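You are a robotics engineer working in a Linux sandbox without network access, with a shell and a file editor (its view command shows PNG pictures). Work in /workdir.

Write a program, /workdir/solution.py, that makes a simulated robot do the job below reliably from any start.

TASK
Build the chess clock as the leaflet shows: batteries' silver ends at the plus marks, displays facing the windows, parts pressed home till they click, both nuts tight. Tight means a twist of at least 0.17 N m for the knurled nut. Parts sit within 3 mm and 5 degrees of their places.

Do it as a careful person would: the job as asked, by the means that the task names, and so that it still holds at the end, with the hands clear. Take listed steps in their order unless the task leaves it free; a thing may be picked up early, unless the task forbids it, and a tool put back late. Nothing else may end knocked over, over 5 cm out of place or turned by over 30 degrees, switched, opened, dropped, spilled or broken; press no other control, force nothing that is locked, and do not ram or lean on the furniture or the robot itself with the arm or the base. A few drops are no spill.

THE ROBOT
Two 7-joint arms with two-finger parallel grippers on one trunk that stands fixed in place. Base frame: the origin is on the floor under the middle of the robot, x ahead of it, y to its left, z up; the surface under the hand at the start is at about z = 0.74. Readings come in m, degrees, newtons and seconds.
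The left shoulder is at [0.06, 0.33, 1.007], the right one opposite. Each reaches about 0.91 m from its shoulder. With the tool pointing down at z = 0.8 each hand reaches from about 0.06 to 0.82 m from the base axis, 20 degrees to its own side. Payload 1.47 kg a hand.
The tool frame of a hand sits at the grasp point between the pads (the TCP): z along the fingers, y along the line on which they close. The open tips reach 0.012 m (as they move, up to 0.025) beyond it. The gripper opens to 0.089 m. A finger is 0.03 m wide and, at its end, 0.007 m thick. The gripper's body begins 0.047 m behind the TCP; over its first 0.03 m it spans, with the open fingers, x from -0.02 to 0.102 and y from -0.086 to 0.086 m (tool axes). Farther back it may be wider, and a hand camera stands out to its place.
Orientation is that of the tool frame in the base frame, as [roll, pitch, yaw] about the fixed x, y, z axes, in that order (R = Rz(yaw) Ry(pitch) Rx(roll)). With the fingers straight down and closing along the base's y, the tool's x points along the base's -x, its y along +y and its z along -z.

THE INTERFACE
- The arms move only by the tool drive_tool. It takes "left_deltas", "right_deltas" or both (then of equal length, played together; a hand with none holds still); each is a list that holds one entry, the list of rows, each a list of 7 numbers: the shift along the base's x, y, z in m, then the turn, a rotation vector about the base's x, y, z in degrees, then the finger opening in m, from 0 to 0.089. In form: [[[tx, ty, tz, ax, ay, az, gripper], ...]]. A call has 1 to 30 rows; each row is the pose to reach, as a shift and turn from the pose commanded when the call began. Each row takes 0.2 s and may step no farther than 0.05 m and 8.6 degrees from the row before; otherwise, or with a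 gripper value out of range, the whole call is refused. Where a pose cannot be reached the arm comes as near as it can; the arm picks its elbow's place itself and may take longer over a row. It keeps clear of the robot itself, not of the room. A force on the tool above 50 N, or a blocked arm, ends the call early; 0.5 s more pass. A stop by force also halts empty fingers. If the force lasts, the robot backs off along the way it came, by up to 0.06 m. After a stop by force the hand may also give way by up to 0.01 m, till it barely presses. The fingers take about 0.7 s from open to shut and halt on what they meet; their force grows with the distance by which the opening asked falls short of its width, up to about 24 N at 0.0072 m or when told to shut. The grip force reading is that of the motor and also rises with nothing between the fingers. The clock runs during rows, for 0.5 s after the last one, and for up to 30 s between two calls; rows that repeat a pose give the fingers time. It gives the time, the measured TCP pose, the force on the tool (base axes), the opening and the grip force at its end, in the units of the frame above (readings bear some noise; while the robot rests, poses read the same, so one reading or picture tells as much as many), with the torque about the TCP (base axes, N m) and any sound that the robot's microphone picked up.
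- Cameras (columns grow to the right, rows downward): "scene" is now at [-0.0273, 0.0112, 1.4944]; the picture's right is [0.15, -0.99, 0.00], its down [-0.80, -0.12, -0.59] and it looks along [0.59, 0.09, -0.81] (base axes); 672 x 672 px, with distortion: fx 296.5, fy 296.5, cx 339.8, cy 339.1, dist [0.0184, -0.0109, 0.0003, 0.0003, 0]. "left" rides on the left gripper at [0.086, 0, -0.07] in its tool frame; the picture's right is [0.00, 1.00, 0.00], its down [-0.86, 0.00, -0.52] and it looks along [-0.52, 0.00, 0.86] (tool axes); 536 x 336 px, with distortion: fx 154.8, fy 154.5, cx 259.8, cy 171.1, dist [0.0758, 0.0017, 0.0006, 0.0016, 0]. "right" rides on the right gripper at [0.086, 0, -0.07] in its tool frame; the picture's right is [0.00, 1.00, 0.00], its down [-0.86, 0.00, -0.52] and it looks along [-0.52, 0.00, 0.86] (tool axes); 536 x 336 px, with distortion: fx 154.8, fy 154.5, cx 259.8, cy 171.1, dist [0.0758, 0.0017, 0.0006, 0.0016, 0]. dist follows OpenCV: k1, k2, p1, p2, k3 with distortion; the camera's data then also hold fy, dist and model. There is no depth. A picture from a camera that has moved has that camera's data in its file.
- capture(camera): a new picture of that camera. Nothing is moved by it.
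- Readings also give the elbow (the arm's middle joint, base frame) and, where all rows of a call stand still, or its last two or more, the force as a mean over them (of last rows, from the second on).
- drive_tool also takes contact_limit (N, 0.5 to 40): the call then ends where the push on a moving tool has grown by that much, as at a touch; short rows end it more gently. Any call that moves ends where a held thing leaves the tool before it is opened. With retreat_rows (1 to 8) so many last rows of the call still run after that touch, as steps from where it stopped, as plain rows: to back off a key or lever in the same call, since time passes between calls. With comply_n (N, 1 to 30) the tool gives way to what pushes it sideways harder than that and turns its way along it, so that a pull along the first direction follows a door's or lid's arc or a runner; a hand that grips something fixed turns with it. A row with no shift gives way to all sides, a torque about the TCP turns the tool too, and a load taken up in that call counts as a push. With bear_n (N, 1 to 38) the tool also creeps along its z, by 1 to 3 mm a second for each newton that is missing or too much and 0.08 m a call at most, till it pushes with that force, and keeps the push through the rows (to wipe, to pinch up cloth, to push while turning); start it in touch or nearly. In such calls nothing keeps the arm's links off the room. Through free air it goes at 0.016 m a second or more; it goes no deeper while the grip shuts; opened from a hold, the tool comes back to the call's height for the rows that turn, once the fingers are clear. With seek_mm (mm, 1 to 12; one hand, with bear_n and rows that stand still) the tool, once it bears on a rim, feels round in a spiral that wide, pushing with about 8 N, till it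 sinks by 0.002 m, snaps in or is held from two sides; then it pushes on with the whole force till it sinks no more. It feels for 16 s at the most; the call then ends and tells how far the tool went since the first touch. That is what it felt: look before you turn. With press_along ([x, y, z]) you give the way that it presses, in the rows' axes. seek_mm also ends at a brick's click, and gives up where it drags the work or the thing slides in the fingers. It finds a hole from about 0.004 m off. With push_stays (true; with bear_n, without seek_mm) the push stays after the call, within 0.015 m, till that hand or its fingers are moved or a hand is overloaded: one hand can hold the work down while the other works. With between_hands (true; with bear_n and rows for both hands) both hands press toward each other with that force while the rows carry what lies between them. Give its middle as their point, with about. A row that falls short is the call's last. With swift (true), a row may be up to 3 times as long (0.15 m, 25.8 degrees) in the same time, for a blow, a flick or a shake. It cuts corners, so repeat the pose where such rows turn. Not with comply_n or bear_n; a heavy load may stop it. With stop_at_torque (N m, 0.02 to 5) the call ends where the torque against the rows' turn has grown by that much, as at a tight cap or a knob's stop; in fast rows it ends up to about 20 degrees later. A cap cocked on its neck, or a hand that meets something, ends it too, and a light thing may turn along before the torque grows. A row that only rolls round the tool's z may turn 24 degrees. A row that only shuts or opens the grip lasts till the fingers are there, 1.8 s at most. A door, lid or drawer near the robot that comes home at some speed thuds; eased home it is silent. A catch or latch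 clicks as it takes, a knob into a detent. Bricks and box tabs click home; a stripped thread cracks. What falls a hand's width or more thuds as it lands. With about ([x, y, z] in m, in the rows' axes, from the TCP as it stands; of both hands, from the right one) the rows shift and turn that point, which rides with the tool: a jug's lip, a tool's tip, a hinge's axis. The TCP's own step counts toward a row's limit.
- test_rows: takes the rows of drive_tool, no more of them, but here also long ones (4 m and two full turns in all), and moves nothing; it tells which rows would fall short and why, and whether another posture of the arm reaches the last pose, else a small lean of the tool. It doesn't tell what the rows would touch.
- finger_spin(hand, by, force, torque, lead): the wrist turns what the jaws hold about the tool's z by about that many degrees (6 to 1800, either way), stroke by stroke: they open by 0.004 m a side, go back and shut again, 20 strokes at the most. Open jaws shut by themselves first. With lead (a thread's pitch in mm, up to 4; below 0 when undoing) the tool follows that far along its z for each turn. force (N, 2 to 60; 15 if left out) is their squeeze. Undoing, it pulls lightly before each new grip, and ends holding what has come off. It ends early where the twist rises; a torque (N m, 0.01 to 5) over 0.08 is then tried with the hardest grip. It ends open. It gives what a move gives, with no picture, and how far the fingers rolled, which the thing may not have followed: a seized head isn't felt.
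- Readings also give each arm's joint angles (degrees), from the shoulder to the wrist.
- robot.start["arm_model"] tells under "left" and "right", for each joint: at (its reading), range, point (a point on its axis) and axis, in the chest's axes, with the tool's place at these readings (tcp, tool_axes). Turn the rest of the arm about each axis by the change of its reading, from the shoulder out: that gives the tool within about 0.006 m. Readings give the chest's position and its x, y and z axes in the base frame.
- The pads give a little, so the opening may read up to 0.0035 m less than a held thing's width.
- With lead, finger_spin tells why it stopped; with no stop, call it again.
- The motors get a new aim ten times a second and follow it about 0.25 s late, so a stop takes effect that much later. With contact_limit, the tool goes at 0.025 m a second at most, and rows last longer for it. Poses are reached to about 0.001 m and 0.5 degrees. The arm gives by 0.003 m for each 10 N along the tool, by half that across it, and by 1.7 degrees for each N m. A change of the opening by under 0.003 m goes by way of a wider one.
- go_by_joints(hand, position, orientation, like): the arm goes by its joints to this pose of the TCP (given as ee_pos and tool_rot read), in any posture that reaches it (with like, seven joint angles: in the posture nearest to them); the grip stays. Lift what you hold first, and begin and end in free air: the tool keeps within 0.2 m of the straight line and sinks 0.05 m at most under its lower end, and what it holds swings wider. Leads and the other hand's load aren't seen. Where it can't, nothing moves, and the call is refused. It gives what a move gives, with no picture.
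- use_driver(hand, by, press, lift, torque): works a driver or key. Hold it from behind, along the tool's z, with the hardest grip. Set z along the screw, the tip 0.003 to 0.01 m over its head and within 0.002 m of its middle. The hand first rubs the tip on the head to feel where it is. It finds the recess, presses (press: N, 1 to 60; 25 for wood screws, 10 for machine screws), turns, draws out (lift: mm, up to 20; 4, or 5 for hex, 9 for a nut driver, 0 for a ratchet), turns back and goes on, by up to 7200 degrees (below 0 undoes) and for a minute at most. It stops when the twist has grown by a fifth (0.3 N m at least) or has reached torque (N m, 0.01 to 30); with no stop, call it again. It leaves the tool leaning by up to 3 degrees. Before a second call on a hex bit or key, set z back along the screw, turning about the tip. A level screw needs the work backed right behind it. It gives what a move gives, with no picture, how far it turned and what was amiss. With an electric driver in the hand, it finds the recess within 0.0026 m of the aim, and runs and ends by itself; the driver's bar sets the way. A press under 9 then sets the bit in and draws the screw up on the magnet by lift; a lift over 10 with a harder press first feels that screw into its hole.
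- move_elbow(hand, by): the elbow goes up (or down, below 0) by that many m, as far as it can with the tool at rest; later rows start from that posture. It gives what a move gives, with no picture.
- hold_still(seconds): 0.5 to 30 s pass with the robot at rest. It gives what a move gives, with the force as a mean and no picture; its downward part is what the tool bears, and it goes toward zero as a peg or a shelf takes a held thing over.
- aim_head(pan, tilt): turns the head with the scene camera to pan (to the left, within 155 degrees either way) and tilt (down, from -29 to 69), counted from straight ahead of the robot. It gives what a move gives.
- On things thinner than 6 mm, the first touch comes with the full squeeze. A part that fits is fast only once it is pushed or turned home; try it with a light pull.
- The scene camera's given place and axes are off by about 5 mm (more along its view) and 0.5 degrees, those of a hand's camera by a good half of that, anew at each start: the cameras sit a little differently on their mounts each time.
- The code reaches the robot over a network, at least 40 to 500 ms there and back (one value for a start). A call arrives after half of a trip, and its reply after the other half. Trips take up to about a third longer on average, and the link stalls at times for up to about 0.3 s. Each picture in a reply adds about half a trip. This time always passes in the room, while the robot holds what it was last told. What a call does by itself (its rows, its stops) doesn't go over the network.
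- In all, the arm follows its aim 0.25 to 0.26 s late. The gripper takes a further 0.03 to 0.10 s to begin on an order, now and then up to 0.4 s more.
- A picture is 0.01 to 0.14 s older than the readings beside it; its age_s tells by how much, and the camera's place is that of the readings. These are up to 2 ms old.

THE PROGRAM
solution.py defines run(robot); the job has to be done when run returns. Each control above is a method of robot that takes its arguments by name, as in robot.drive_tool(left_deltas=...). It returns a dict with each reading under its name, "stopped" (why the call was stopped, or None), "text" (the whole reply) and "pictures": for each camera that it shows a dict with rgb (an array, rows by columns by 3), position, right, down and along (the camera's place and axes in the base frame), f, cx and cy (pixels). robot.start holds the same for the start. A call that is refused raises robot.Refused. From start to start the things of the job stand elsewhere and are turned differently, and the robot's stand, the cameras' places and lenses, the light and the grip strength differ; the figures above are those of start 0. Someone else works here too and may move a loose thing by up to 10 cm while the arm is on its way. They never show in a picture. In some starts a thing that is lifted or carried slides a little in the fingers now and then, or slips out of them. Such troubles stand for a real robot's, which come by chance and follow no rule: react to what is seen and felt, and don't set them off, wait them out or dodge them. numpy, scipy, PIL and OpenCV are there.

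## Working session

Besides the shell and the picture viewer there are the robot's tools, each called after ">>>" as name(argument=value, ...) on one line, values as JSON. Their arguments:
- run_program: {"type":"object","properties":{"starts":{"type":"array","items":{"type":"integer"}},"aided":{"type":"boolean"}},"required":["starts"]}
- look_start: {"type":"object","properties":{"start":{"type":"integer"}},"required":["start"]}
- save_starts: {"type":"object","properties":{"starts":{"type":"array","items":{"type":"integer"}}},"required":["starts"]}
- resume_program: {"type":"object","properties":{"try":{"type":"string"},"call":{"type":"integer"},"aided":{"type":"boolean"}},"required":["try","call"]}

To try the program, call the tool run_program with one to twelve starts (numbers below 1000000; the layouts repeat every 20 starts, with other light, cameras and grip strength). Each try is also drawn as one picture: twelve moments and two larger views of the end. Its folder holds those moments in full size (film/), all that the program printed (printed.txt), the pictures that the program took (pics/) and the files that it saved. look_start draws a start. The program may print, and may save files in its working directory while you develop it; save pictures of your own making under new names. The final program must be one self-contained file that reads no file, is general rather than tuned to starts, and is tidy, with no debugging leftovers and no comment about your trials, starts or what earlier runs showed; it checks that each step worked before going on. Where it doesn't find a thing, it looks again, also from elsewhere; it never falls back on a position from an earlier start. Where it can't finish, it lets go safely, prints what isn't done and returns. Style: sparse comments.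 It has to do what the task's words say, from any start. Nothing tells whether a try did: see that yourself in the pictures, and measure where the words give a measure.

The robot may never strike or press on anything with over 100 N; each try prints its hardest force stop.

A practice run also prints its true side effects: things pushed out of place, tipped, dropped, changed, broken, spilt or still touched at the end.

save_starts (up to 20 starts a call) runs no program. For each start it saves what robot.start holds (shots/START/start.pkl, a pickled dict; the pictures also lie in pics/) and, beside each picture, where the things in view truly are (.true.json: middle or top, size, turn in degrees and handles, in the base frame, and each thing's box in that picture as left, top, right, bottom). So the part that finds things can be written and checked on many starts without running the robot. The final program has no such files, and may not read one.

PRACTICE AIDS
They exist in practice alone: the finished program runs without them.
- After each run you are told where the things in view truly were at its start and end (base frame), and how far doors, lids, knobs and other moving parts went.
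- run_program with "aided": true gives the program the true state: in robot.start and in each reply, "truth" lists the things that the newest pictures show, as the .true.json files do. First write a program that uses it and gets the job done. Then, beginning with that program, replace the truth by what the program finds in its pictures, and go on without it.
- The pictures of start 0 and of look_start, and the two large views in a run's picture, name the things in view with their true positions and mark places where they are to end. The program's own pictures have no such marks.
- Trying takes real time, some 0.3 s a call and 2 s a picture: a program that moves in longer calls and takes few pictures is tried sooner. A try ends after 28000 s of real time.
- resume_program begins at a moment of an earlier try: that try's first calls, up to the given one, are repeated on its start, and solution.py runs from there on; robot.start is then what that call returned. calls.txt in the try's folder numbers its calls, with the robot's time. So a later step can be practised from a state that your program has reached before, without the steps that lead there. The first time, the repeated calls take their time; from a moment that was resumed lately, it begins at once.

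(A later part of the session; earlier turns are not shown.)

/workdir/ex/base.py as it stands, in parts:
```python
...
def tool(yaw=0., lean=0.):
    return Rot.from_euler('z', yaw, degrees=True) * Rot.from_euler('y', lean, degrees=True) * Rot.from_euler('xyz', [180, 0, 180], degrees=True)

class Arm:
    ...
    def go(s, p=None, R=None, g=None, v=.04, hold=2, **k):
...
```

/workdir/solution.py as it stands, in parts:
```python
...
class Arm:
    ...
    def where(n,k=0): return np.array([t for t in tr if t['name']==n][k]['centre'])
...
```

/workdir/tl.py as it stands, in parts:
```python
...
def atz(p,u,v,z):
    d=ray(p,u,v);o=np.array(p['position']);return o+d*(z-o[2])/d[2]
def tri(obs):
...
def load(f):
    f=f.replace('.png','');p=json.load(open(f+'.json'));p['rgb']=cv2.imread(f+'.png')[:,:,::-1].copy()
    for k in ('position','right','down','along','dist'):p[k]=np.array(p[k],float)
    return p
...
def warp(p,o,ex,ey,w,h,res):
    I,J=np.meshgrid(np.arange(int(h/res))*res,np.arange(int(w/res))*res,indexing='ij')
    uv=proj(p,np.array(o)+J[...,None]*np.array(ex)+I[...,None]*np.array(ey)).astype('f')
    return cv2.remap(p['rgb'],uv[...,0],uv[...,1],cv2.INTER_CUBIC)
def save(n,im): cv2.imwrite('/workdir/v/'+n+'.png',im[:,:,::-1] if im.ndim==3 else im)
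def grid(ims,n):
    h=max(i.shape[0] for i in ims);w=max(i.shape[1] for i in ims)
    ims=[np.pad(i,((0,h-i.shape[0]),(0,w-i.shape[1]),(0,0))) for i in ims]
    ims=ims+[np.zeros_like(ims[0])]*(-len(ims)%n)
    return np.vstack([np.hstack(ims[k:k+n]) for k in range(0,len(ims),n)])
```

View /workdir/v/a.png

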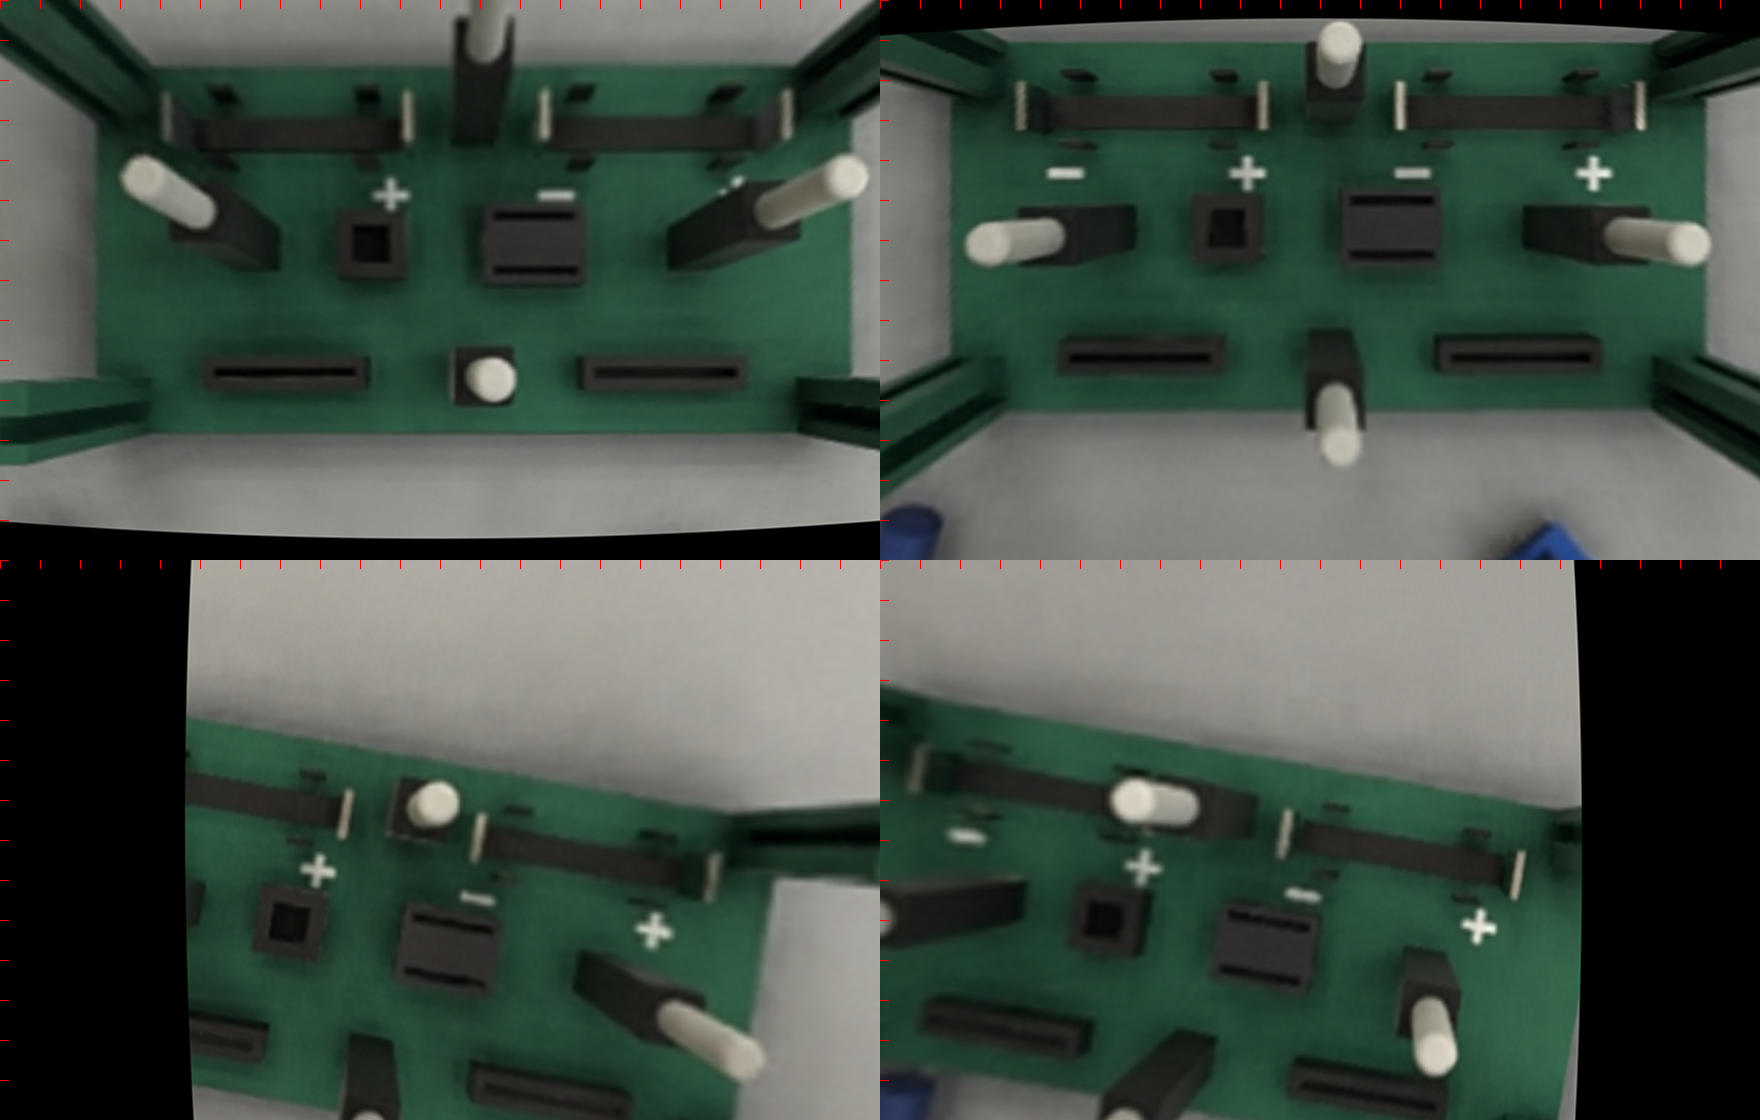

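```bash
cd /workdir
mkdir -p src; cat > ex/vis0.py <<'E'
import numpy as np, cv2
from scipy.spatial.transform import Rotation as Rot

class View:
    def __init__(s, pic, fix=np.zeros(6)):
        s.pic = pic
        s.img = pic['rgb'].astype(np.float32)
        s.k = np.array([pic['f'], pic['fy']]); s.c = np.array([pic['cx'], pic['cy']]); s.dist = np.array(pic['dist'], float)
        s.R0 = Rot.from_matrix(np.stack([pic['right'], pic['down'], pic['along']], 1)).as_matrix(); s.o0 = np.array(pic['position'], float)
        s.mount(fix)
    def mount(s, fix):
        s.o = s.o0 + s.R0 @ fix[:3]; s.R = s.R0 @ Rot.from_rotvec(fix[3:6]).as_matrix()
    def px(s, P):
        q = (P - s.o) @ s.R; z = np.maximum(q[..., 2], 1e-3); x = q[..., 0] / z; y = q[..., 1] / z
        k1, k2, p1, p2, _ = s.dist; r2 = x * x + y * y; k = 1 + k1 * r2 + k2 * r2 * r2
        return np.stack([x * k + 2 * p1 * x * y + p2 * (r2 + 2 * x * x), y * k + p1 * (r2 + 2 * y * y) + 2 * p2 * x * y], -1) * s.k + s.c
    def at(s, uv):
        uv = uv.astype(np.float32)
        return cv2.remap(s.img, uv[..., 0], uv[..., 1], cv2.INTER_CUBIC, borderMode=cv2.BORDER_REPLICATE)

COL = dict(table=(150,150,148), green=(40,90,60), black=(40,38,38), white=(200,200,190), steel=(150,145,130), blue=(40,55,125), wood=(205,165,105), rack=(150,105,60), brass=(120,85,20), red=(220,50,40), yellow=(220,190,40), lcd=(115,115,90), hole=(10,10,10), slot=(8,25,14))
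MAT = list(COL); RGB = np.array([COL[m] for m in MAT], float)

class Shape:
    def __init__(s, prims):
        s.kind = np.array([p[0] for p in prims]); s.c = np.array([p[1] for p in prims], float) / 1e3; s.h = np.array([p[2] for p in prims], float) / 2e3
        s.mat = np.array([MAT.index(p[3]) for p in prims])
    def cast(s, o, D):
        best = np.full(len(D), np.inf); mat = np.zeros(len(D), int)
        D = np.where(np.abs(D) < 1e-12, 1e-12, D)
        for kind, c, h, m in zip(s.kind, s.c, s.h, s.mat):
            a = (c - h - o) / D; b = (c + h - o) / D
            lo = np.minimum(a, b).max(1); hi = np.maximum(a, b).min(1)
            if kind >= 0:
                ax = [i for i in range(3) if i != kind]; d = D[:, ax]; q = (o - c)[ax]
                A = (d * d).sum(1); B = d @ q; disc = B * B - A * (q @ q - h[ax[0]] ** 2); r = np.sqrt(np.maximum(disc, 0))
                lo = np.maximum(lo, (-B - r) / A); hi = np.where(disc > 0, np.minimum(hi, (-B + r) / A), -1)
            hit = (lo < hi) & (lo > 0) & (lo < best)
            best[hit] = lo[hit]; mat[hit] = m
        return best, mat
    def edges(s, o, step):
        I, U, T = [], [], []
        for i, (kind, c, h) in enumerate(zip(s.kind, s.c, s.h)):
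            def line(ax, u):
                n = int(2 * h[ax] / step)
                if n < 1: return
                uu = np.tile(np.array(u, float), (n, 1)); uu[:, ax] = (np.arange(n) - (n - 1) / 2) * step / h[ax] * (n / (n + 1.))
                I.append(np.full(n, i)); U.append(uu); T.append(np.tile(np.eye(3)[ax], (n, 1)))
            if kind < 0:
                for ax in range(3):
                    for a in (-1, 1):
                        for b in (-1, 1): line(ax, np.roll([0, a, b], ax))
            else:
                a, b = (kind + 1) % 3, (kind + 2) % 3; n = max(12, int(2 * np.pi * h[a] / step)); t = np.arange(n) * 2 * np.pi / n
                for e in (-1, 1):
                    I.append(np.full(n, i)); U.append(np.roll(np.stack([np.full(n, e), np.cos(t), np.sin(t)], 1), kind, 1)); T.append(np.roll(np.stack([0 * t, -np.sin(t), np.cos(t)], 1), kind, 1))
                q = o - c; d = np.hypot(q[a], q[b])
                if d > h[a]:
                    for e in (-1, 1):
                        t = np.arctan2(q[b], q[a]) + e * np.arccos(h[a] / d); line(kind, np.roll([0, np.cos(t), np.sin(t)], kind))
        return np.concatenate(I), np.concatenate(U), np.concatenate(T)

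def match(v, sh, R, t, reach, step=.0015, clear=2.):
    o = R.T @ (v.o - t)
    I, U, T = sh.edges(o, step); P = sh.c[I] + sh.h[I] * U
    uv = v.px(P @ R.T + t); H, W = v.img.shape[:2]
    ok = (uv[:, 0] > 5) & (uv[:, 0] < W - 6) & (uv[:, 1] > 5) & (uv[:, 1] < getattr(v,'vmax',190))
    ok[ok] = sh.cast(o, P[ok] - o)[0] > .997
    I, U, T, P, uv = I[ok], U[ok], T[ok], P[ok], uv[ok]
    S = np.cross(P - o, T); S /= np.linalg.norm(S, axis=1)[:, None] + 1e-12
    e = v.px((P + 1e-4 * T) @ R.T + t) - uv; ln = np.linalg.norm(e, axis=1); n = np.stack([-e[:, 1], e[:, 0]], 1) / ln[:, None]
    rate = ((v.px((P + 1e-4 * S) @ R.T + t) - uv) * n).sum(1) / 1e-4; S /= rate[:, None]
    m = [sh.cast(o, P + k * S - o)[1] for k in (-clear, -.2, .2, clear)]
    ok = (m[0] == m[1]) & (m[2] == m[3]) & (m[1] != m[2]) & (ln / 1e-4 > .3 * np.abs(rate))
    I, U, P, uv, n, a, b = I[ok], U[ok], P[ok], uv[ok], n[ok], m[1][ok], m[2][ok]
    if not len(I): return dict(I=I,U=U,P=P,uv=uv,n=n,w=np.zeros(0),a=a,b=b)
    ss = np.arange(-reach - 1, reach + 1.01, .5)
    prof = v.at(uv[:, None] + ss[None, :, None] * n[:, None])
    g = prof[:, 2:] - prof[:, :-2]; ss = ss[1:-1]
    d = RGB[b] - RGB[a]; d /= np.linalg.norm(d, axis=1)[:, None]
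    sc = (g * d[:, None]).sum(2)
    k = sc[:, 1:-1].argmax(1) + 1; r = np.arange(len(k)); y0, y1, y2 = sc[r, k - 1], sc[r, k], sc[r, k + 1]
    ok = (y1 >= y0) & (y1 >= y2) & (y1 > 4)
    off = ss[k] + .25 * (y0 - y2) / np.minimum(y0 - 2 * y1 + y2, -1e-6)
    return dict(I=I[ok], U=U[ok], P=P[ok], uv=(uv + off[:, None] * n)[ok], n=n[ok], w=np.minimum(y1 / 15, 1)[ok], a=a[ok], b=b[ok])

def draw(v, sh, R, t, k=3, M=None):
    im = cv2.resize(v.pic['rgb'], None, fx=k, fy=k, interpolation=cv2.INTER_CUBIC)
    im = (255*(im/255.)**.7).astype(np.uint8)
    o = R.T @ (v.o - t); I, U, T = sh.edges(o, .0007); P = sh.c[I] + sh.h[I] * U
    P = P[sh.cast(o, P - o)[0] > .997]
    for u in np.round((v.px(P @ R.T + t) + .5) * k - .5).astype(int):
        if 0 <= u[0] < im.shape[1] and 0 <= u[1] < im.shape[0]: im[u[1], u[0]] = (255, 0, 255)
    return im
E
cat > ex/ba1.py <<'E'
import sys;sys.path[:0]=['/workdir','/workdir/ex']
from tl import *
from vis0 import *
D0=dict(pw=92,pl=188,pt=5,cx=39,cy=87,cs=14,ch=55,sx=31,sy=53,sw=10,sh=48,sd=6.5,st=70,bx=0,by=24,bs=17,bh=11,bo=9.5,ty=-15,tl=24,tw=19,th=11,tsx=6.5,tsl=20,tsw=2.5,dx=-31,dy=45,dl=38,dw=9,dh=11,dsl=34,dsw=3,
 mx=13.5,m1=66,m2=20.5,ml=9,mw=2.4,hx=29,hy=43,hw=8,hh=7,hl=52,ct=1.5,cw=11,cz=20,ux=39,uy=87,ud=6,ut=70,kx=40,kw=5,kd=5,ky=88,ke=4,qy=17,qx=8.5,qh=12,ql=5,qw=1.5)
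def board(d):
    g=type('o',(),d);P=[]
    def box(x,y,z0,z1,a,b,m,k=-1):P.append((k,(x,y,(z0+z1)/2),(a,b,z1-z0),m))
    box(0,0,0,g.pt,g.pw,g.pl,'green')
    for s in(-1,1):
        for e in(-1,1):
            box(e*g.cx,s*g.cy,g.pt,g.ch,g.cs,g.cs,'green')
            box(e*g.kx,s*(g.cy-g.cs/2+g.kd/2-.01),g.pt,g.ch+.01,g.kw,g.kd,'slot')
            box(e*(g.cx-g.cs/2+g.ke/2-.01),s*g.ky,g.pt,g.ch+.01,g.ke,g.kw,'slot')
            box(g.hx,s*g.hy+e*(g.hl+g.ct)/2,g.cz-.01,g.cz,g.cw,g.ct,'white')
            for f in(-1,1): box(g.hx+f*g.qx,s*g.hy+e*g.qy,g.pt,g.qh,g.qw,g.ql,'hole')
        for x,y in((s*g.sx,0),(0,s*g.sy)):
            box(x,y,g.pt,g.sh,g.sw,g.sw,'black');box(x,y,g.sh,g.st,g.sd,g.sd,'white',2)
        box(g.dx,s*g.dy,g.pt,g.dh,g.dw,g.dl,'black');box(g.dx,s*g.dy,g.dh,g.dh+.01,g.dsw,g.dsl,'hole')
        box(s*g.tsx,g.ty,g.th,g.th+.01,g.tsw,g.tsl,'hole')
        box(g.hx,s*g.hy,g.pt,g.hh,g.hw,g.hl,'black')
        box(g.ux,s*g.uy,g.ch,g.ut,g.ud,g.ud,'steel',2)
        for y in(g.m1,g.m2):box(g.mx,s*y,g.pt,g.pt+.2,g.mw,g.ml,'white')
    for y in(g.m2,-g.m1):box(g.mx,y,g.pt,g.pt+.2,g.ml,g.mw,'white')
    box(g.bx,g.by,g.pt,g.bh,g.bs,g.bs,'black');box(g.bx,g.by,g.bh,g.bh+.01,g.bo,g.bo,'hole')
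    box(0,g.ty,g.pt,g.th,g.tw,g.tl,'black')
    return Shape(P)
if __name__=='__main__':
    sets=[]
    for k in 'ab':
        fs=sorted(glob.glob(f'keep/005{k}/*.png'))[3:]
        sets.append(([View(load(fs[i])) for i in range(8)],[.536,.05,.74,0]))
        sets.append(([View(load(fs[i])) for i in range(25,33)],[.502,.069,.74,-.16]))
    fs=sorted(glob.glob('keep/004/*_left.png'))[14:]
    sets.append(([View(load(f)) for f in fs],[.478,-.054,.74,0]))
    d=dict(D0);names=list(d)
    X=[np.r_[p,np.zeros(6),0,0] for _,p in sets]
    if os.path.exists('ex/ba1.pkl'): d0,X=pickle.load(open('ex/ba1.pkl','rb'));d.update(d0)
    def pose(x):return Rot.from_euler('z',x[3]).as_matrix(),x[:3]
    def res(V,M,x,sh):
        R,t=pose(x);out=[]
        for v,m in zip(V,M):
            v.mount(x[4:10]);v.k=np.array([v.pic['f'],v.pic['fy']])*(1+x[10]);v.dist[0]=v.pic['dist'][0]+x[11]
            out.append(((v.px((sh.c[m['I']]+sh.h[m['I']]*m['U'])@R.T+t)-m['uv'])*m['n']).sum(1))
        return np.concatenate(out)
    for it,(reach,free) in enumerate(eval(sys.argv[1])):
        sh=board(d);nx=12;n=nx*len(sets)+len(names);H=np.zeros((n,n));g=np.zeros(n);rep=[]
        shs=[board({**d,k:d[k]+.01}) for k in names] if free else []
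        for j,(V,_) in enumerate(sets):
            x=X[j]
            for v in V:v.mount(x[4:10])
            M=[match(v,sh,*pose(x),reach,clear=1.5) for v in V];r=res(V,M,x,sh);w=np.concatenate([m['w'] for m in M])/(1+(r/(reach/4))**2)
            J=np.zeros((len(r),n))
            for a in range(nx):J[:,j*nx+a]=(res(V,M,x+np.eye(nx)[a]*1e-6,sh)-r)/1e-6
            for a,s2 in enumerate(shs):J[:,nx*len(sets)+a]=(res(V,M,x,s2)-r)/.01
            H+=J.T@(J*w[:,None]);g+=J.T@(w*r);rep.append((len(r),round(float(np.median(abs(r))),2)))
            H[j*nx+2,j*nx+2]+=1e16
            if free<2:H[j*nx+10,j*nx+10]+=1e16;H[j*nx+11,j*nx+11]+=1e16
        H+=np.eye(n)*3;dx=-np.linalg.solve(H,g)
        for j in range(len(sets)):X[j]=X[j]+dx[j*nx:j*nx+nx]
        for a,k in enumerate(names):d[k]+=dx[nx*len(sets)+a]
        print(rep)
    np.set_printoptions(precision=4,suppress=True,linewidth=200)
    for x in X:print(x)
    print({k:round(float(v),2) for k,v in d.items()})
    pickle.dump((d,X),open('ex/ba1.pkl','wb'))
    sh=board(d)
    save('a',grid([draw(sets[j][0][i],sh,*pose(X[j]))[:620,330:1300][::-1,::-1] for j,i in((0,0),(1,5),(3,6),(4,9))],2))
E
time python3 ex/ba1.py "[(10,0)]*4+[(6,0)]*3+[(4,1)]*4+[(2,1)]*3"
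```

```text
[(15978, 3.12), (14250, 4.61), (15299, 3.81), (15471, 4.27), (25254, 5.7)]
[(15935, 1.47), (14522, 4.17), (15874, 2.22), (15600, 3.37), (26485, 5.16)]
[(15931, 0.83), (14719, 3.64), (15931, 1.2), (15514, 2.1), (27417, 4.64)]
[(15922, 0.72), (15115, 2.73), (15985, 0.73), (15436, 1.11), (28702, 3.81)]
[(15859, 0.62), (15050, 1.35), (15822, 0.58), (15356, 0.67), (28211, 2.03)]
[(15840, 0.6), (15035, 0.85), (15761, 0.56), (15306, 0.59), (29085, 1.48)]
[(15841, 0.6), (14997, 0.65), (15769, 0.55), (15301, 0.58), (29216, 1.03)]
[(15498, 0.54), (14769, 0.56), (15453, 0.5), (15084, 0.51), (28491, 0.84)]
[(14889, 0.23), (14152, 0.24), (15116, 0.22), (14363, 0.24), (27222, 0.34)]
[(14632, 0.2), (14011, 0.22), (14842, 0.22), (14209, 0.23), (26749, 0.29)]
[(13470, 0.2), (13122, 0.21), (13713, 0.23), (13313, 0.23), (25241, 0.28)]
[(14770, 0.17), (14267, 0.19), (14874, 0.2), (14516, 0.21), (27079, 0.25)]
[(14831, 0.17), (14652, 0.18), (15156, 0.19), (14809, 0.19), (27450, 0.25)]
[(14889, 0.16), (14721, 0.17), (15298, 0.18), (14838, 0.18), (27580, 0.24)]
[ 0.5353  0.0498  0.74   -0.0008  0.0016  0.0008  0.0046 -0.001   0.0055  0.0044 -0.      0.    ]
[ 0.5015  0.0743  0.74   -0.1728 -0.0008 -0.0049 -0.0024  0.006   0.0066  0.0025 -0.      0.    ]
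[ 0.5348  0.0498  0.74   -0.0007  0.0006 -0.0034 -0.0017  0.0007  0.0024  0.0013 -0.      0.    ]
[ 0.4999  0.0726  0.74   -0.1953  0.0001 -0.0038  0.0012 -0.0037  0.0041  0.0008  0.     -0.    ]
[ 0.4854 -0.0502  0.74   -0.0012  0.0032 -0.0026  0.0009  0.0011 -0.0044 -0.0028 -0.      0.    ]
{'pw': 89.68, 'pl': 183.51, 'pt': 6.34, 'cx': 38.03, 'cy': 85.03, 'cs': 13.56, 'ch': 56.66, 'sx': 29.99, 'sy': 52.0, 'sw': 10.27, 'sh': 48.83, 'sd': 6.56, 'st': 70.57, 'bx': 0.0, 'by': 24.06, 'bs': 15.83, 'bh': 14.44, 'bo': 8.52, 'ty': -13.97, 'tl': 23.57, 'tw': 15.39, 'th': 14.55, 'tsx': 6.33, 'tsl': 19.24, 'tsw': 1.94, 'dx': -29.9, 'dy': 43.99, 'dl': 37.72, 'dw': 7.47, 'dh': 14.77, 'dsl': 32.53, 'dsw': 2.18, 'mx': 13.04, 'm1': 64.11, 'm2': 20.04, 'ml': 8.56, 'mw': 2.36, 'hx': 27.51, 'hy': 42.03, 'hw': 7.99, 'hh': 8.36, 'hl': 51.34, 'ct': 2.23, 'cw': 11.09, 'cz': 20.5, 'ux': 39.78, 'uy': 86.78, 'ud': 5.8, 'ut': 69.91, 'kx': 40.8, 'kw': 7.99, 'kd': 4.71, 'ky': 87.84, 'ke': 4.25, 'qy': 17.03, 'qx': 8.19, 'qh': 14.19, 'ql': 5.4, 'qw': 1.05}
real	1m29.863s
user	1m36.884s
sys	0m0.731s
```

View /workdir/v/a.png

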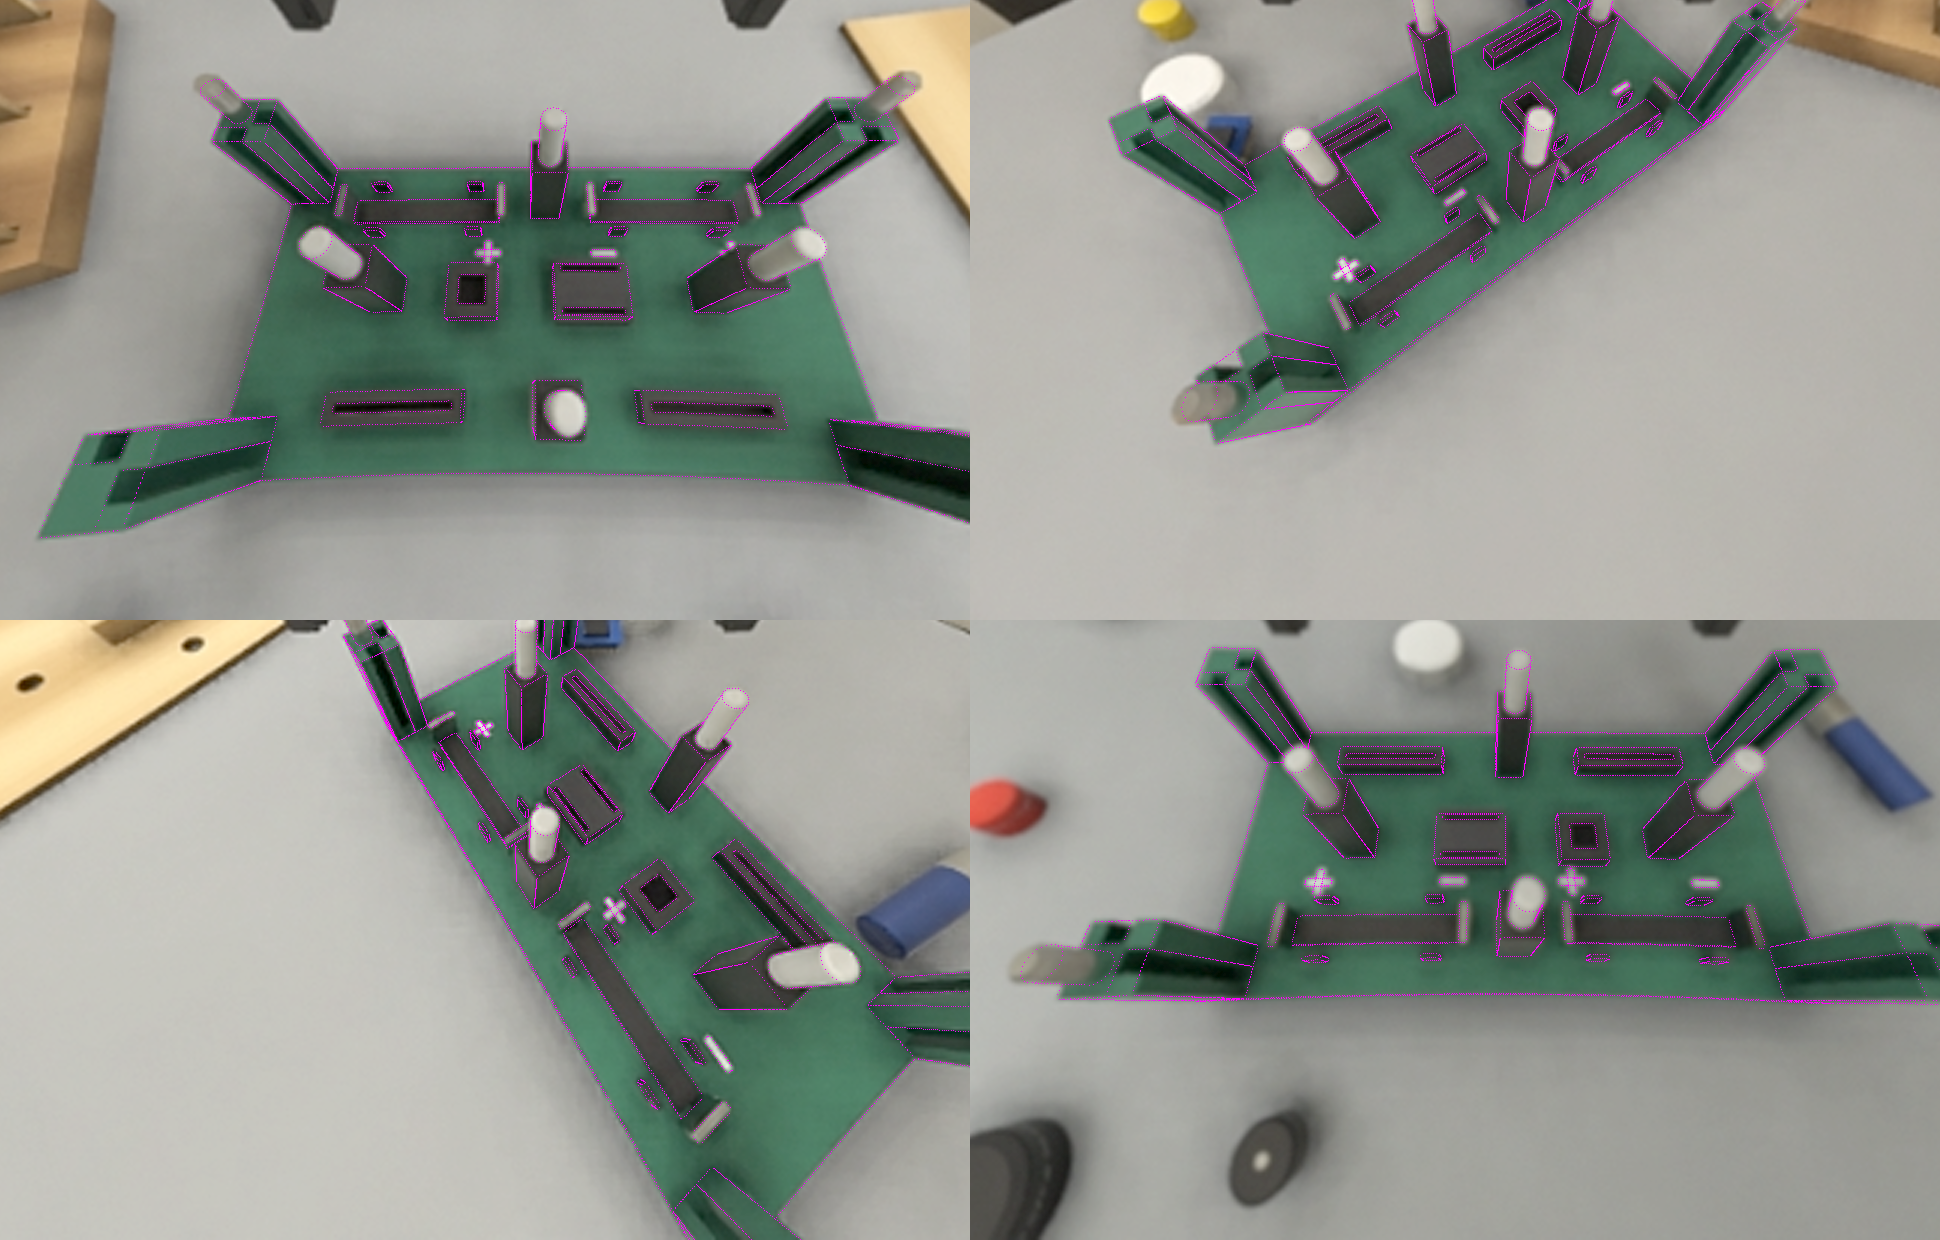

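```bash
cd /workdir; cp ex/ba1.pkl ex/ba1_a.pkl; python3 ex/ba1.py "[(2,2)]*4" | tail -7; cp ex/ba1.pkl ex/ba1_b.pkl;  cp ex/ba1_a.pkl ex/ba1.pkl; cat > ex/top.py <<'E'
import sys;sys.path[:0]=['/workdir','/workdir/ex']
from tl import *
from vis0 import *
d,X=pickle.load(open('ex/ba1_a.pkl','rb'))
S=[]
for k in 'ab':
    fs=sorted(glob.glob(f'keep/005{k}/*.png'))[3:]
    S+=[[load(fs[i]) for i in range(8)],[load(fs[i]) for i in range(25,33)]]
def avg(c,r,z,sym=((1,1),)):
    g=np.arange(r,-r,-r/220);acc=[]
    for ps,x in zip(S,X):
        R=Rot.from_euler('z',x[3]).as_matrix()
        for p in ps:
          for a,b in sym:
            v=View(p,x[4:10]);A,B=np.meshgrid(c[0]+g,c[1]+g,indexing='ij')
            uv=v.px(np.stack([A*a,B*b,A*0+z],-1)/1e3@R.T+x[:3])
            if uv.min()>0 and uv[...,1].max()<190 and uv[...,0].max()<535:acc.append(v.at(uv))
    im=np.median(acc,0);im=(255*(np.clip(im,0,255)/im.max())**.6).astype(np.uint8)
    for k in range(-int(r),int(r)+1):
        u=int(220+k*220/r);cv2.line(im,(u,0),(u,12 if k%5==0 else 5),(255,0,0));cv2.line(im,(0,u),(12 if k%5==0 else 5,u),(255,0,0))
    return im
save('a',grid([avg((-38,85),10,56.6,((1,1),(1,-1))),avg((0,24),10,14.5),avg((0,-14),15,14.5),avg((-30,44),20,14.5)],4))
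E
python3 ex/top.py
```

```text
[(15012, 0.16), (14734, 0.17), (15330, 0.17), (14865, 0.17), (27760, 0.24)]
[ 0.5353  0.0498  0.74   -0.0008  0.0016  0.001   0.0042 -0.0012  0.0055  0.0044  0.0007 -0.0008]
[ 0.5015  0.0743  0.74   -0.1728 -0.0008 -0.0047 -0.0028  0.0056  0.0065  0.0025 -0.     -0.001 ]
[ 0.5348  0.0498  0.74   -0.0006  0.0006 -0.0032 -0.002   0.0003  0.0025  0.0012  0.0004 -0.0032]
[ 0.4999  0.0726  0.74   -0.1952  0.0001 -0.0035  0.0006 -0.0037  0.0041  0.0007  0.0018 -0.0004]
[ 0.4854 -0.0502  0.74   -0.0012  0.0032 -0.0023  0.0005  0.0008 -0.0044 -0.0028 -0.0004 -0.001 ]
{'pw': 89.61, 'pl': 183.41, 'pt': 6.95, 'cx': 38.04, 'cy': 85.04, 'cs': 13.56, 'ch': 57.16, 'sx': 29.98, 'sy': 51.98, 'sw': 10.27, 'sh': 49.35, 'sd': 6.55, 'st': 71.07, 'bx': 0.0, 'by': 24.04, 'bs': 15.83, 'bh': 15.01, 'bo': 8.52, 'ty': -13.95, 'tl': 23.64, 'tw': 15.59, 'th': 15.11, 'tsx': 6.33, 'tsl': 19.22, 'tsw': 1.94, 'dx': -29.91, 'dy': 43.96, 'dl': 37.68, 'dw': 7.68, 'dh': 15.3, 'dsl': 32.51, 'dsw': 2.2, 'mx': 13.03, 'm1': 64.07, 'm2': 20.02, 'ml': 8.55, 'mw': 2.36, 'hx': 27.5, 'hy': 42.01, 'hw': 8.0, 'hh': 8.89, 'hl': 51.32, 'ct': 2.23, 'cw': 11.09, 'cz': 21.05, 'ux': 39.9, 'uy': 86.95, 'ud': 5.81, 'ut': 70.61, 'kx': 40.8, 'kw': 8.0, 'kd': 4.71, 'ky': 87.85, 'ke': 4.24, 'qy': 17.02, 'qx': 8.19, 'qh': 14.73, 'ql': 5.37, 'qw': 1.06}
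```

View /workdir/v/a.png

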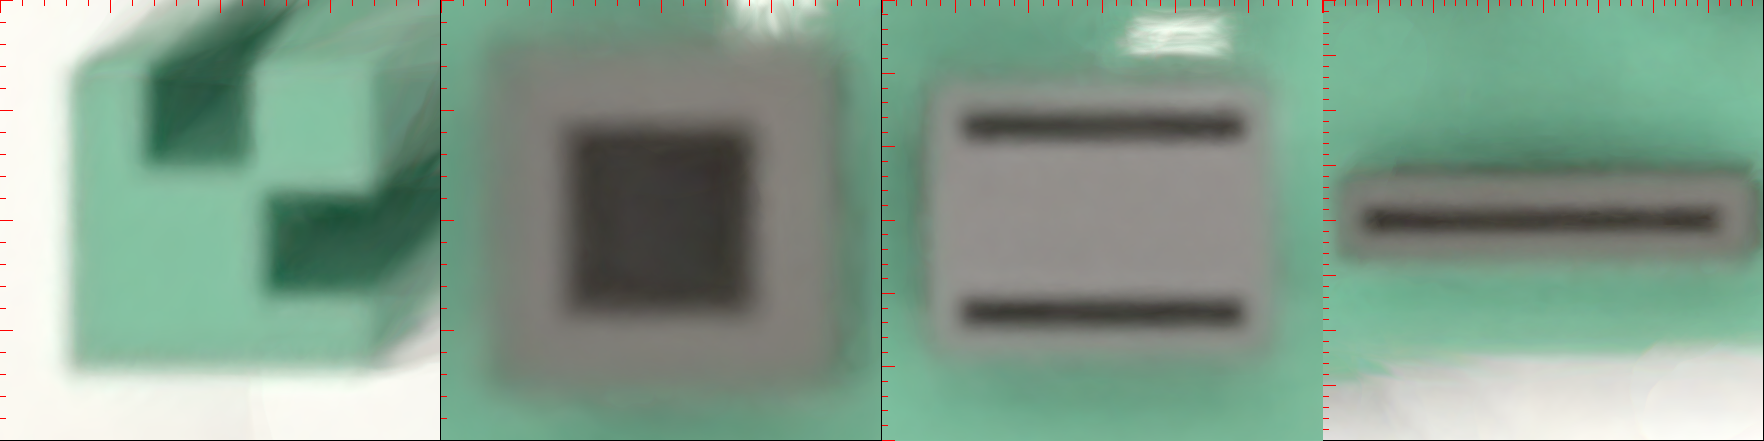

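```bash
cd /workdir
cat ex/base.py - > solution.py <<'E'

def run(robot):
    np.set_printoptions(precision=2,suppress=True)
    L, R = Arm(robot, 'left'), Arm(robot, 'right')
    def where(n,k=0):
        t=[t for t in robot.capture(camera='scene')['truth'] if t['name']==n][k]; return np.array(t['centre']),t['yaw']
    def err(A,tag): print(tag,(A.pos-A.p)*1e3,(A.rot*A.R.inv()).as_rotvec(degrees=True),A.f,A.width,A.o[A.side+'_grip_force'])
    c=np.array([.565,.11,0])
    R.go([.35,-.45,1.05],tool(-90))
    for A,yaws in((L,(0,90,180,270)),(R,(0,-90,-180,-270))):
        for yaw in yaws:
            A.go(c+[0,0,.85]-tool(yaw).apply([.05,0,0]),tool(yaw),hold=3);err(A,'cal');robot.capture(camera=A.side)
        if A is L:
            for i in range(3): L.go(hold=0);err(L,'still')
            for d in (.0002,.0002,.0002,-.0002,-.0002,.0005,-.0005,.002,-.002,.01,-.01):
                L.go(L.p+[d,d,0],hold=0);err(L,f'step {d}')
            L.go([.45,.4,1.0],tool(270))
    R.go([.45,-.2,1.0],tool(-180));R.go([.45,-.3,1.0],tool(-90));R.go([.45,-.2,.93],tool(-90,80));print(R.o['right_joint angles'],R.o['right_elbow']);err(R,'obs')
    cam=R.p+R.R.apply([.086,0,-.07])
    for g in (.089,.03,.015,.004):
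        L.go(cam+[0,.12,0],tool(270),g,hold=5);robot.capture(camera='right');robot.capture(camera='left');err(L,'grip')
    L.go(cam+[0,.13,0],tool(180),hold=3);robot.capture(camera='right')
    for name,z,g,dy in (('buzzer',.772,.03,0),('timer module',.772,.03,0),('small button',.769,.03,0),('knurled nut',.768,.04,0),('display module',.792,.025,0),('battery',.768,.03,0),('window panel',.804,.025,0)):
        p,yaw=where(name);yaw=(yaw+dy-130)%180+130
        L.go([*p[:2],.9],tool(yaw),g)
        p,yaw=where(name);yaw=(yaw+dy-130)%180+130;print(name,p,yaw)
        L.go([*p[:2],z+.02],tool(yaw));robot.capture(camera='left')
        L.go([*p[:2],z],v=.01);robot.capture(camera='left');L.go(g=0,hold=0);err(L,'shut');robot.capture(camera='left')
        L.go(L.p+[0,0,.03],v=.008,hold=0);L.go([*p[:2],1.0],hold=0)
        for y in (270,225,180) if 'panel' not in name else (180,):
            L.go(cam+[0,.095 if 'panel' not in name else .14,.03],tool(y),hold=3);robot.capture(camera='right')
        robot.capture(camera='left');err(L,'held');print([t for t in L.o['truth'] if t['centre'][2]>.8],L.pos)
        L.go([*p[:2],1.0],tool(yaw),hold=0);L.go([*p[:2],z+.03]);L.go([*p[:2],z],contact_limit=8);L.go(g=g,hold=0);L.go([*p[:2],.9],hold=0)
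E
```

```text
(no output)
```

>>> run_program(starts=[4], aided=true)

```text
start 4: the program ran to its end; ended at 326 s after 206 calls; force stops 0; side effects: none; picture: runs/006_start4/film.png
truly, at the start (base frame, m): window panel middle [0.603, 0.34, 0.769], turned -128.0 degrees; long panel middle [0.642, 0.309, 0.769], turned -128.0 degrees; short panel middle [0.595, 0.412, 0.769], turned -128.0 degrees; short panel middle [0.531, 0.33, 0.769], turned -128.0 degrees; top panel middle [0.549, -0.284, 0.749], turned -176.0 degrees; timer module middle [0.453, 0.194, 0.747], turned -83.0 degrees; buzzer middle [0.485, -0.033, 0.748], turned 95.0 degrees; battery middle [0.38, 0.569, 0.747], turned 25.0 degrees; display module middle [0.391, 0.309, 0.762], turned -89.0 degrees; battery middle [0.328, 0.275, 0.747], turned -51.0 degrees; display module middle [0.392, 0.223, 0.762], turned -89.0 degrees; knurled nut middle [0.376, -0.043, 0.746], turned -54.0 degrees; knurled nut middle [0.477, -0.074, 0.746], turned 57.0 degrees; large button middle [0.617, -0.08, 0.748], turned 128.0 degrees; large button middle [0.572, -0.134, 0.748], turned -77.0 degrees; small button middle [0.45, 0.123, 0.748], turned 20.0 degrees
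truly, at the end (base frame, m): window panel middle [0.602, 0.34, 0.769], turned -128.0 degrees; long panel middle [0.642, 0.309, 0.769], turned -128.0 degrees; short panel middle [0.595, 0.412, 0.769], turned -128.0 degrees; short panel middle [0.531, 0.33, 0.769], turned -128.0 degrees; top panel middle [0.549, -0.284, 0.749], turned -176.0 degrees; timer module middle [0.454, 0.195, 0.747], turned -83.0 degrees; buzzer middle [0.485, -0.033, 0.748], turned 96.0 degrees; battery middle [0.379, 0.569, 0.747], turned 25.0 degrees; display module middle [0.391, 0.31, 0.762], turned -89.0 degrees; battery middle [0.328, 0.275, 0.747], turned -51.0 degrees; display module middle [0.392, 0.223, 0.762], turned -89.0 degrees; knurled nut middle [0.376, -0.042, 0.746], turned -54.0 degrees; knurled nut middle [0.477, -0.074, 0.746], turned 57.0 degrees; large button middle [0.617, -0.08, 0.748], turned 128.0 degrees; large button middle [0.572, -0.134, 0.748], turned -77.0 degrees; small button middle [0.45, 0.124, 0.748], turned 20.0 degrees
0
grip [ 0.5   0.5  -0.85] [-0.   0.   0.2] [-0.3  0.4 -0.6] 0.015 0.1
grip [ 0.5   0.5  -0.85] [-0.   0.   0.2] [ 0.2 -0.4  0.3] 0.0037 0.0
buzzer [ 0.48 -0.03  0.75] 275.0
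shut [ 0.6  0.2 -0.6] [0.09 0.11 0.1 ] [0.7 0.6 0.4] 0.0147 27.7
held [-0.2   0.1  -0.05] [ 0.2 -0.2  0.3] [0.8 0.6 0.1] 0.0147 27.8
[{'name': 'buzzer', 'centre': [0.45, -0.159, 1.034], 'size': [0.015, 0.015, 0.016], 'yaw': 1.0, 'tilt': 0, 'foot_top_z': [1.025, 1.042]}] [ 0.45 -0.16  1.06]
timer module [0.45 0.19 0.75] 277.0
shut [-1.1  0.3 -0.4] [0.3  0.04 0.4 ] [-0.7 -0.4 -0.7] 0.016 27.8
held [ 0.4   0.5  -0.15] [0.1 0.  0.4] [ 0.4  0.2 -0.3] 0.016 27.9
[{'name': 'timer module', 'centre': [0.45, -0.158, 1.033], 'size': [0.024, 0.016, 0.013], 'yaw': -180.0, 'tilt': 1, 'foot_top_z': [1.026, 1.039]}] [ 0.45 -0.16  1.06]
small button [0.45 0.12 0.75] 200.0
shut [-0.3 -0.5  0.2] [0.32 0.01 0.1 ] [ 0.3 -0.1 -0.4] 0.0169 28.2
held [ 0.3  -0.3  -0.35] [0.1 0.  0.4] [ 1.  -0.1  1.6] 0.0169 28.3
[{'name': 'small button', 'centre': [0.451, -0.159, 1.035], 'size': [0.017, 0.017, 0.016], 'yaw': 0.0, 'tilt': 0, 'foot_top_z': [1.027, 1.043]}] [ 0.45 -0.16  1.06]
knurled nut [ 0.38 -0.04  0.75] 306.0
shut [-0.3  0.6 -0.2] [0.08 0.06 0.3 ] [-0.8  0.1 -0.6] 0.0248 27.6
held [-0.4  -0.1   0.05] [ 0.2 -0.1  0.4] [ 0.3  0.2 -0.3] 0.0248 28.1
[{'name': 'knurled nut', 'centre': [0.449, -0.159, 1.036], 'size': [0.025, 0.025, 0.013], 'yaw': -180.0, 'tilt': 1, 'foot_top_z': [1.029, 1.043]}] [ 0.45 -0.16  1.06]
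display module [0.39 0.31 0.76] 271.0
shut [-0.5 -0.5 -0.7] [0.09 0.3  0.3 ] [ 0.2 -0.4 -0.4] 0.0067 28.4
held [ 0.9   0.   -0.15] [ 0.2 -0.2  0.4] [0.3 0.3 0.2] 0.0067 27.8
[{'name': 'display module', 'centre': [0.452, -0.159, 1.027], 'size': [0.052, 0.007, 0.038], 'yaw': -180.0, 'tilt': 0, 'foot_top_z': [1.009, 1.046]}] [ 0.45 -0.16  1.06]
battery [0.38 0.57 0.75] 205.0
shut [ 0.2  0.5 -0.9] [ 0.22 -0.01  0.1 ] [ 0.8  0.4 -0.9] 0.0139 28.1
held [-0.3  -0.7  -0.55] [ 0.1 -0.1  0.4] [-1.  -0.2  0. ] 0.0139 28.1
[{'name': 'battery', 'centre': [0.449, -0.16, 1.036], 'size': [0.05, 0.014, 0.014], 'yaw': 0.0, 'tilt': 1, 'foot_top_z': [1.029, 1.044]}] [ 0.45 -0.16  1.06]
window panel [0.6  0.34 0.77] 232.0
shut [ 0.2  0.4 -0.9] [0.18 0.24 0.3 ] [-0.1 -0.7  0.3] 0.0039 25.7
held [-0.7  -0.8  -1.05] [-0.1 -0.2  0.3] [ 0.4 -0.2  0.1] 0.0039 25.8
[{'name': 'window panel', 'centre': [0.449, -0.115, 1.022], 'size': [0.163, 0.004, 0.05], 'yaw': -180.0, 'tilt': 0, 'foot_top_z': [0.997, 1.047]}] [ 0.45 -0.11  1.06]
```

```bash
cd /workdir; cp -r runs/006_start4/pics keep/006; head -32 runs/006_start4/printed.txt; python3 - <<'E'
from tl import *
fs=sorted(glob.glob('keep/006/*_right.png'))[5:]
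ims=[]
def crop(f,P,r,n=330):
    p=load(f);im=warp(p,np.array(P)+[-r,0,r],[1,0,0],[0,0,-1],2*r,2*r,2*r/n)
    im=(255*(im/255.)**.6).astype(np.uint8)
    st=5 if r<.04 else 10
    for k in range(-20,21):
        u=int(n/2+k*st*n/2/r/1e3);cv2.line(im,(u,0),(u,12 if k==0 else 5),(255,0,0));cv2.line(im,(0,u),(12 if k==0 else 5,u),(255,0,0))
    return im
c=load(fs[0])['position'];print(c)
save('a',grid([crop(fs[i],c+[0,.12,.03],.09,600) for i in (0,1,3)]+[crop(fs[4],c+[0,.13,.03],.11,600),crop(fs[2],c+[0,.12,0],.035,600),crop(fs[4],c+[0,.13,0],.035,600)],3))
save('b',grid([crop(fs[i],c+[0,.095,.005],.02 if i<17 else .03) for i in range(5,23)]+[crop(fs[23],c+[0,.14,0],.09)],6))
E
```

```text
cal [ 0.1 -1.   0.4] [-0.  0.  0.] [-0.3 -0.2 -0.1] 0.0887 0.0
SHORT [0.56 0.16 0.85] [0.61 0.12 0.85] ['left hand out of reach, approached as far as the arm can: row 3 (row 3: joint 7 at its end (1 is at the shoulder); short by 0.008 m and 9.0 degrees)', "left joints allow a turn about the tool's z of: [350.0, 0.0]"]
cal [0. 0. 0.] [0. 0. 0.] [-0.5  0.   0.4] 0.0887 0.1
SHORT [0.51 0.11 0.85] [0.61 0.12 0.85] ['left hand out of reach, approached as far as the arm can: row 1 (row 1: joint 7 at its end (1 is at the shoulder); short by 0.005 m and 8.0 degrees)', "left joints allow a turn about the tool's z of: [350.0, 0.0]"]
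cal [0. 0. 0.] [0. 0. 0.] [0.1 0.1 0.5] 0.0887 0.0
cal [0.3 0.2 0.1] [-0.   0.   0.2] [-0.6  0.2 -0.6] 0.0887 0.1
still [0.3 0.3 0. ] [-0.   0.   0.2] [-1.1  0.3  0.3] 0.0887 0.0
still [0.3 0.3 0. ] [-0.   0.   0.2] [-0.3 -1.1  0.9] 0.0887 0.0
still [0.3 0.3 0. ] [-0.   0.   0.2] [-0.2 -0.4 -0.5] 0.0887 0.0
step 0.0002 [0.1 0.1 0. ] [-0.   0.   0.2] [0.4 1.4 0. ] 0.0887 0.0
step 0.0002 [-0.1 -0.1  0. ] [-0.   0.   0.2] [0.  0.  0.9] 0.0887 0.1
step 0.0002 [ 0.5 -0.3 -0.1] [-0.   0.   0.2] [0.4 1.  0.3] 0.0887 0.0
step -0.0002 [ 0.7 -0.1 -0.1] [-0.   0.   0.2] [ 0.6 -0.9 -0.1] 0.0887 0.0
step -0.0002 [ 0.9  0.1 -0.1] [-0.   0.   0.2] [ 0.   0.4 -0.1] 0.0887 0.0
step 0.0005 [ 0.4 -0.4 -0.1] [-0.   0.   0.2] [ 0.  -0.3  1. ] 0.0887 0.1
step -0.0005 [ 0.9  0.1 -0.1] [-0.   0.   0.2] [ 1.1  0.1 -0.8] 0.0887 0.1
step 0.002 [ 0.1 -0.2  0.4] [-0.   0.   0.2] [ 0.1  0.1 -0.4] 0.0887 0.1
step -0.002 [0.1 0.7 0.2] [-0.   0.   0.2] [-0.5 -0.1  0.3] 0.0887 0.2
step 0.01 [-0.7 -0.4  0.3] [0.  0.  0.1] [-0.5 -0.5  0.2] 0.0887 0.1
step -0.01 [-0.5  0.1  0.3] [ 0.  -0.1  0.3] [-0.1 -0.3 -0.6] 0.0887 0.1
cal [ 1.  -0.1 -0.3] [-0.2  0.  -0.1] [ 0.6 -0.2  0.8] 0.0887 0.0
cal [ 0.3  0.8 -1. ] [0.1 0.1 0.1] [-0.2 -0.4  0.4] 0.0887 0.1
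cal [-0.2 -0.   0.2] [0.1 0.2 0.2] [0.1 0.  0.4] 0.0887 0.1
cal [-0.2 -0.8 -0.9] [-0.2  0.1 -0.1] [-0.2  0.1 -0.2] 0.0887 0.1
[84.0, -82.4, -96.7, 141.3, -4.7, 44.5, -94.4] [0.08, -0.6255, 1.0401]
obs [ 0.2 -0.2 -0.3] [-0.2  -0.27  0.12] [-0.2  0.  -0.2] 0.0887 0.2
grip [ 0.5   0.4  -0.85] [-0.   0.   0.2] [-0.2  0.1 -0.2] 0.0887 0.1
grip [ 0.5   0.5  -0.85] [-0.   0.   0.2] [ 0.1  0.4 -0.2] 0.0295 0.0
grip [ 0.5   0.5  -0.85] [-0.   0.   0.2] [-0.3  0.4 -0.6] 0.015 0.1
grip [ 0.5   0.5  -0.85] [-0.   0.   0.2] [ 0.2 -0.4  0.3] 0.0037 0.0
buzzer [ 0.48 -0.03  0.75] 275.0
shut [ 0.6  0.2 -0.6] [0.09 0.11 0.1 ] [0.7 0.6 0.4] 0.0147 27.7
[ 0.4497 -0.253   1.0266]
```

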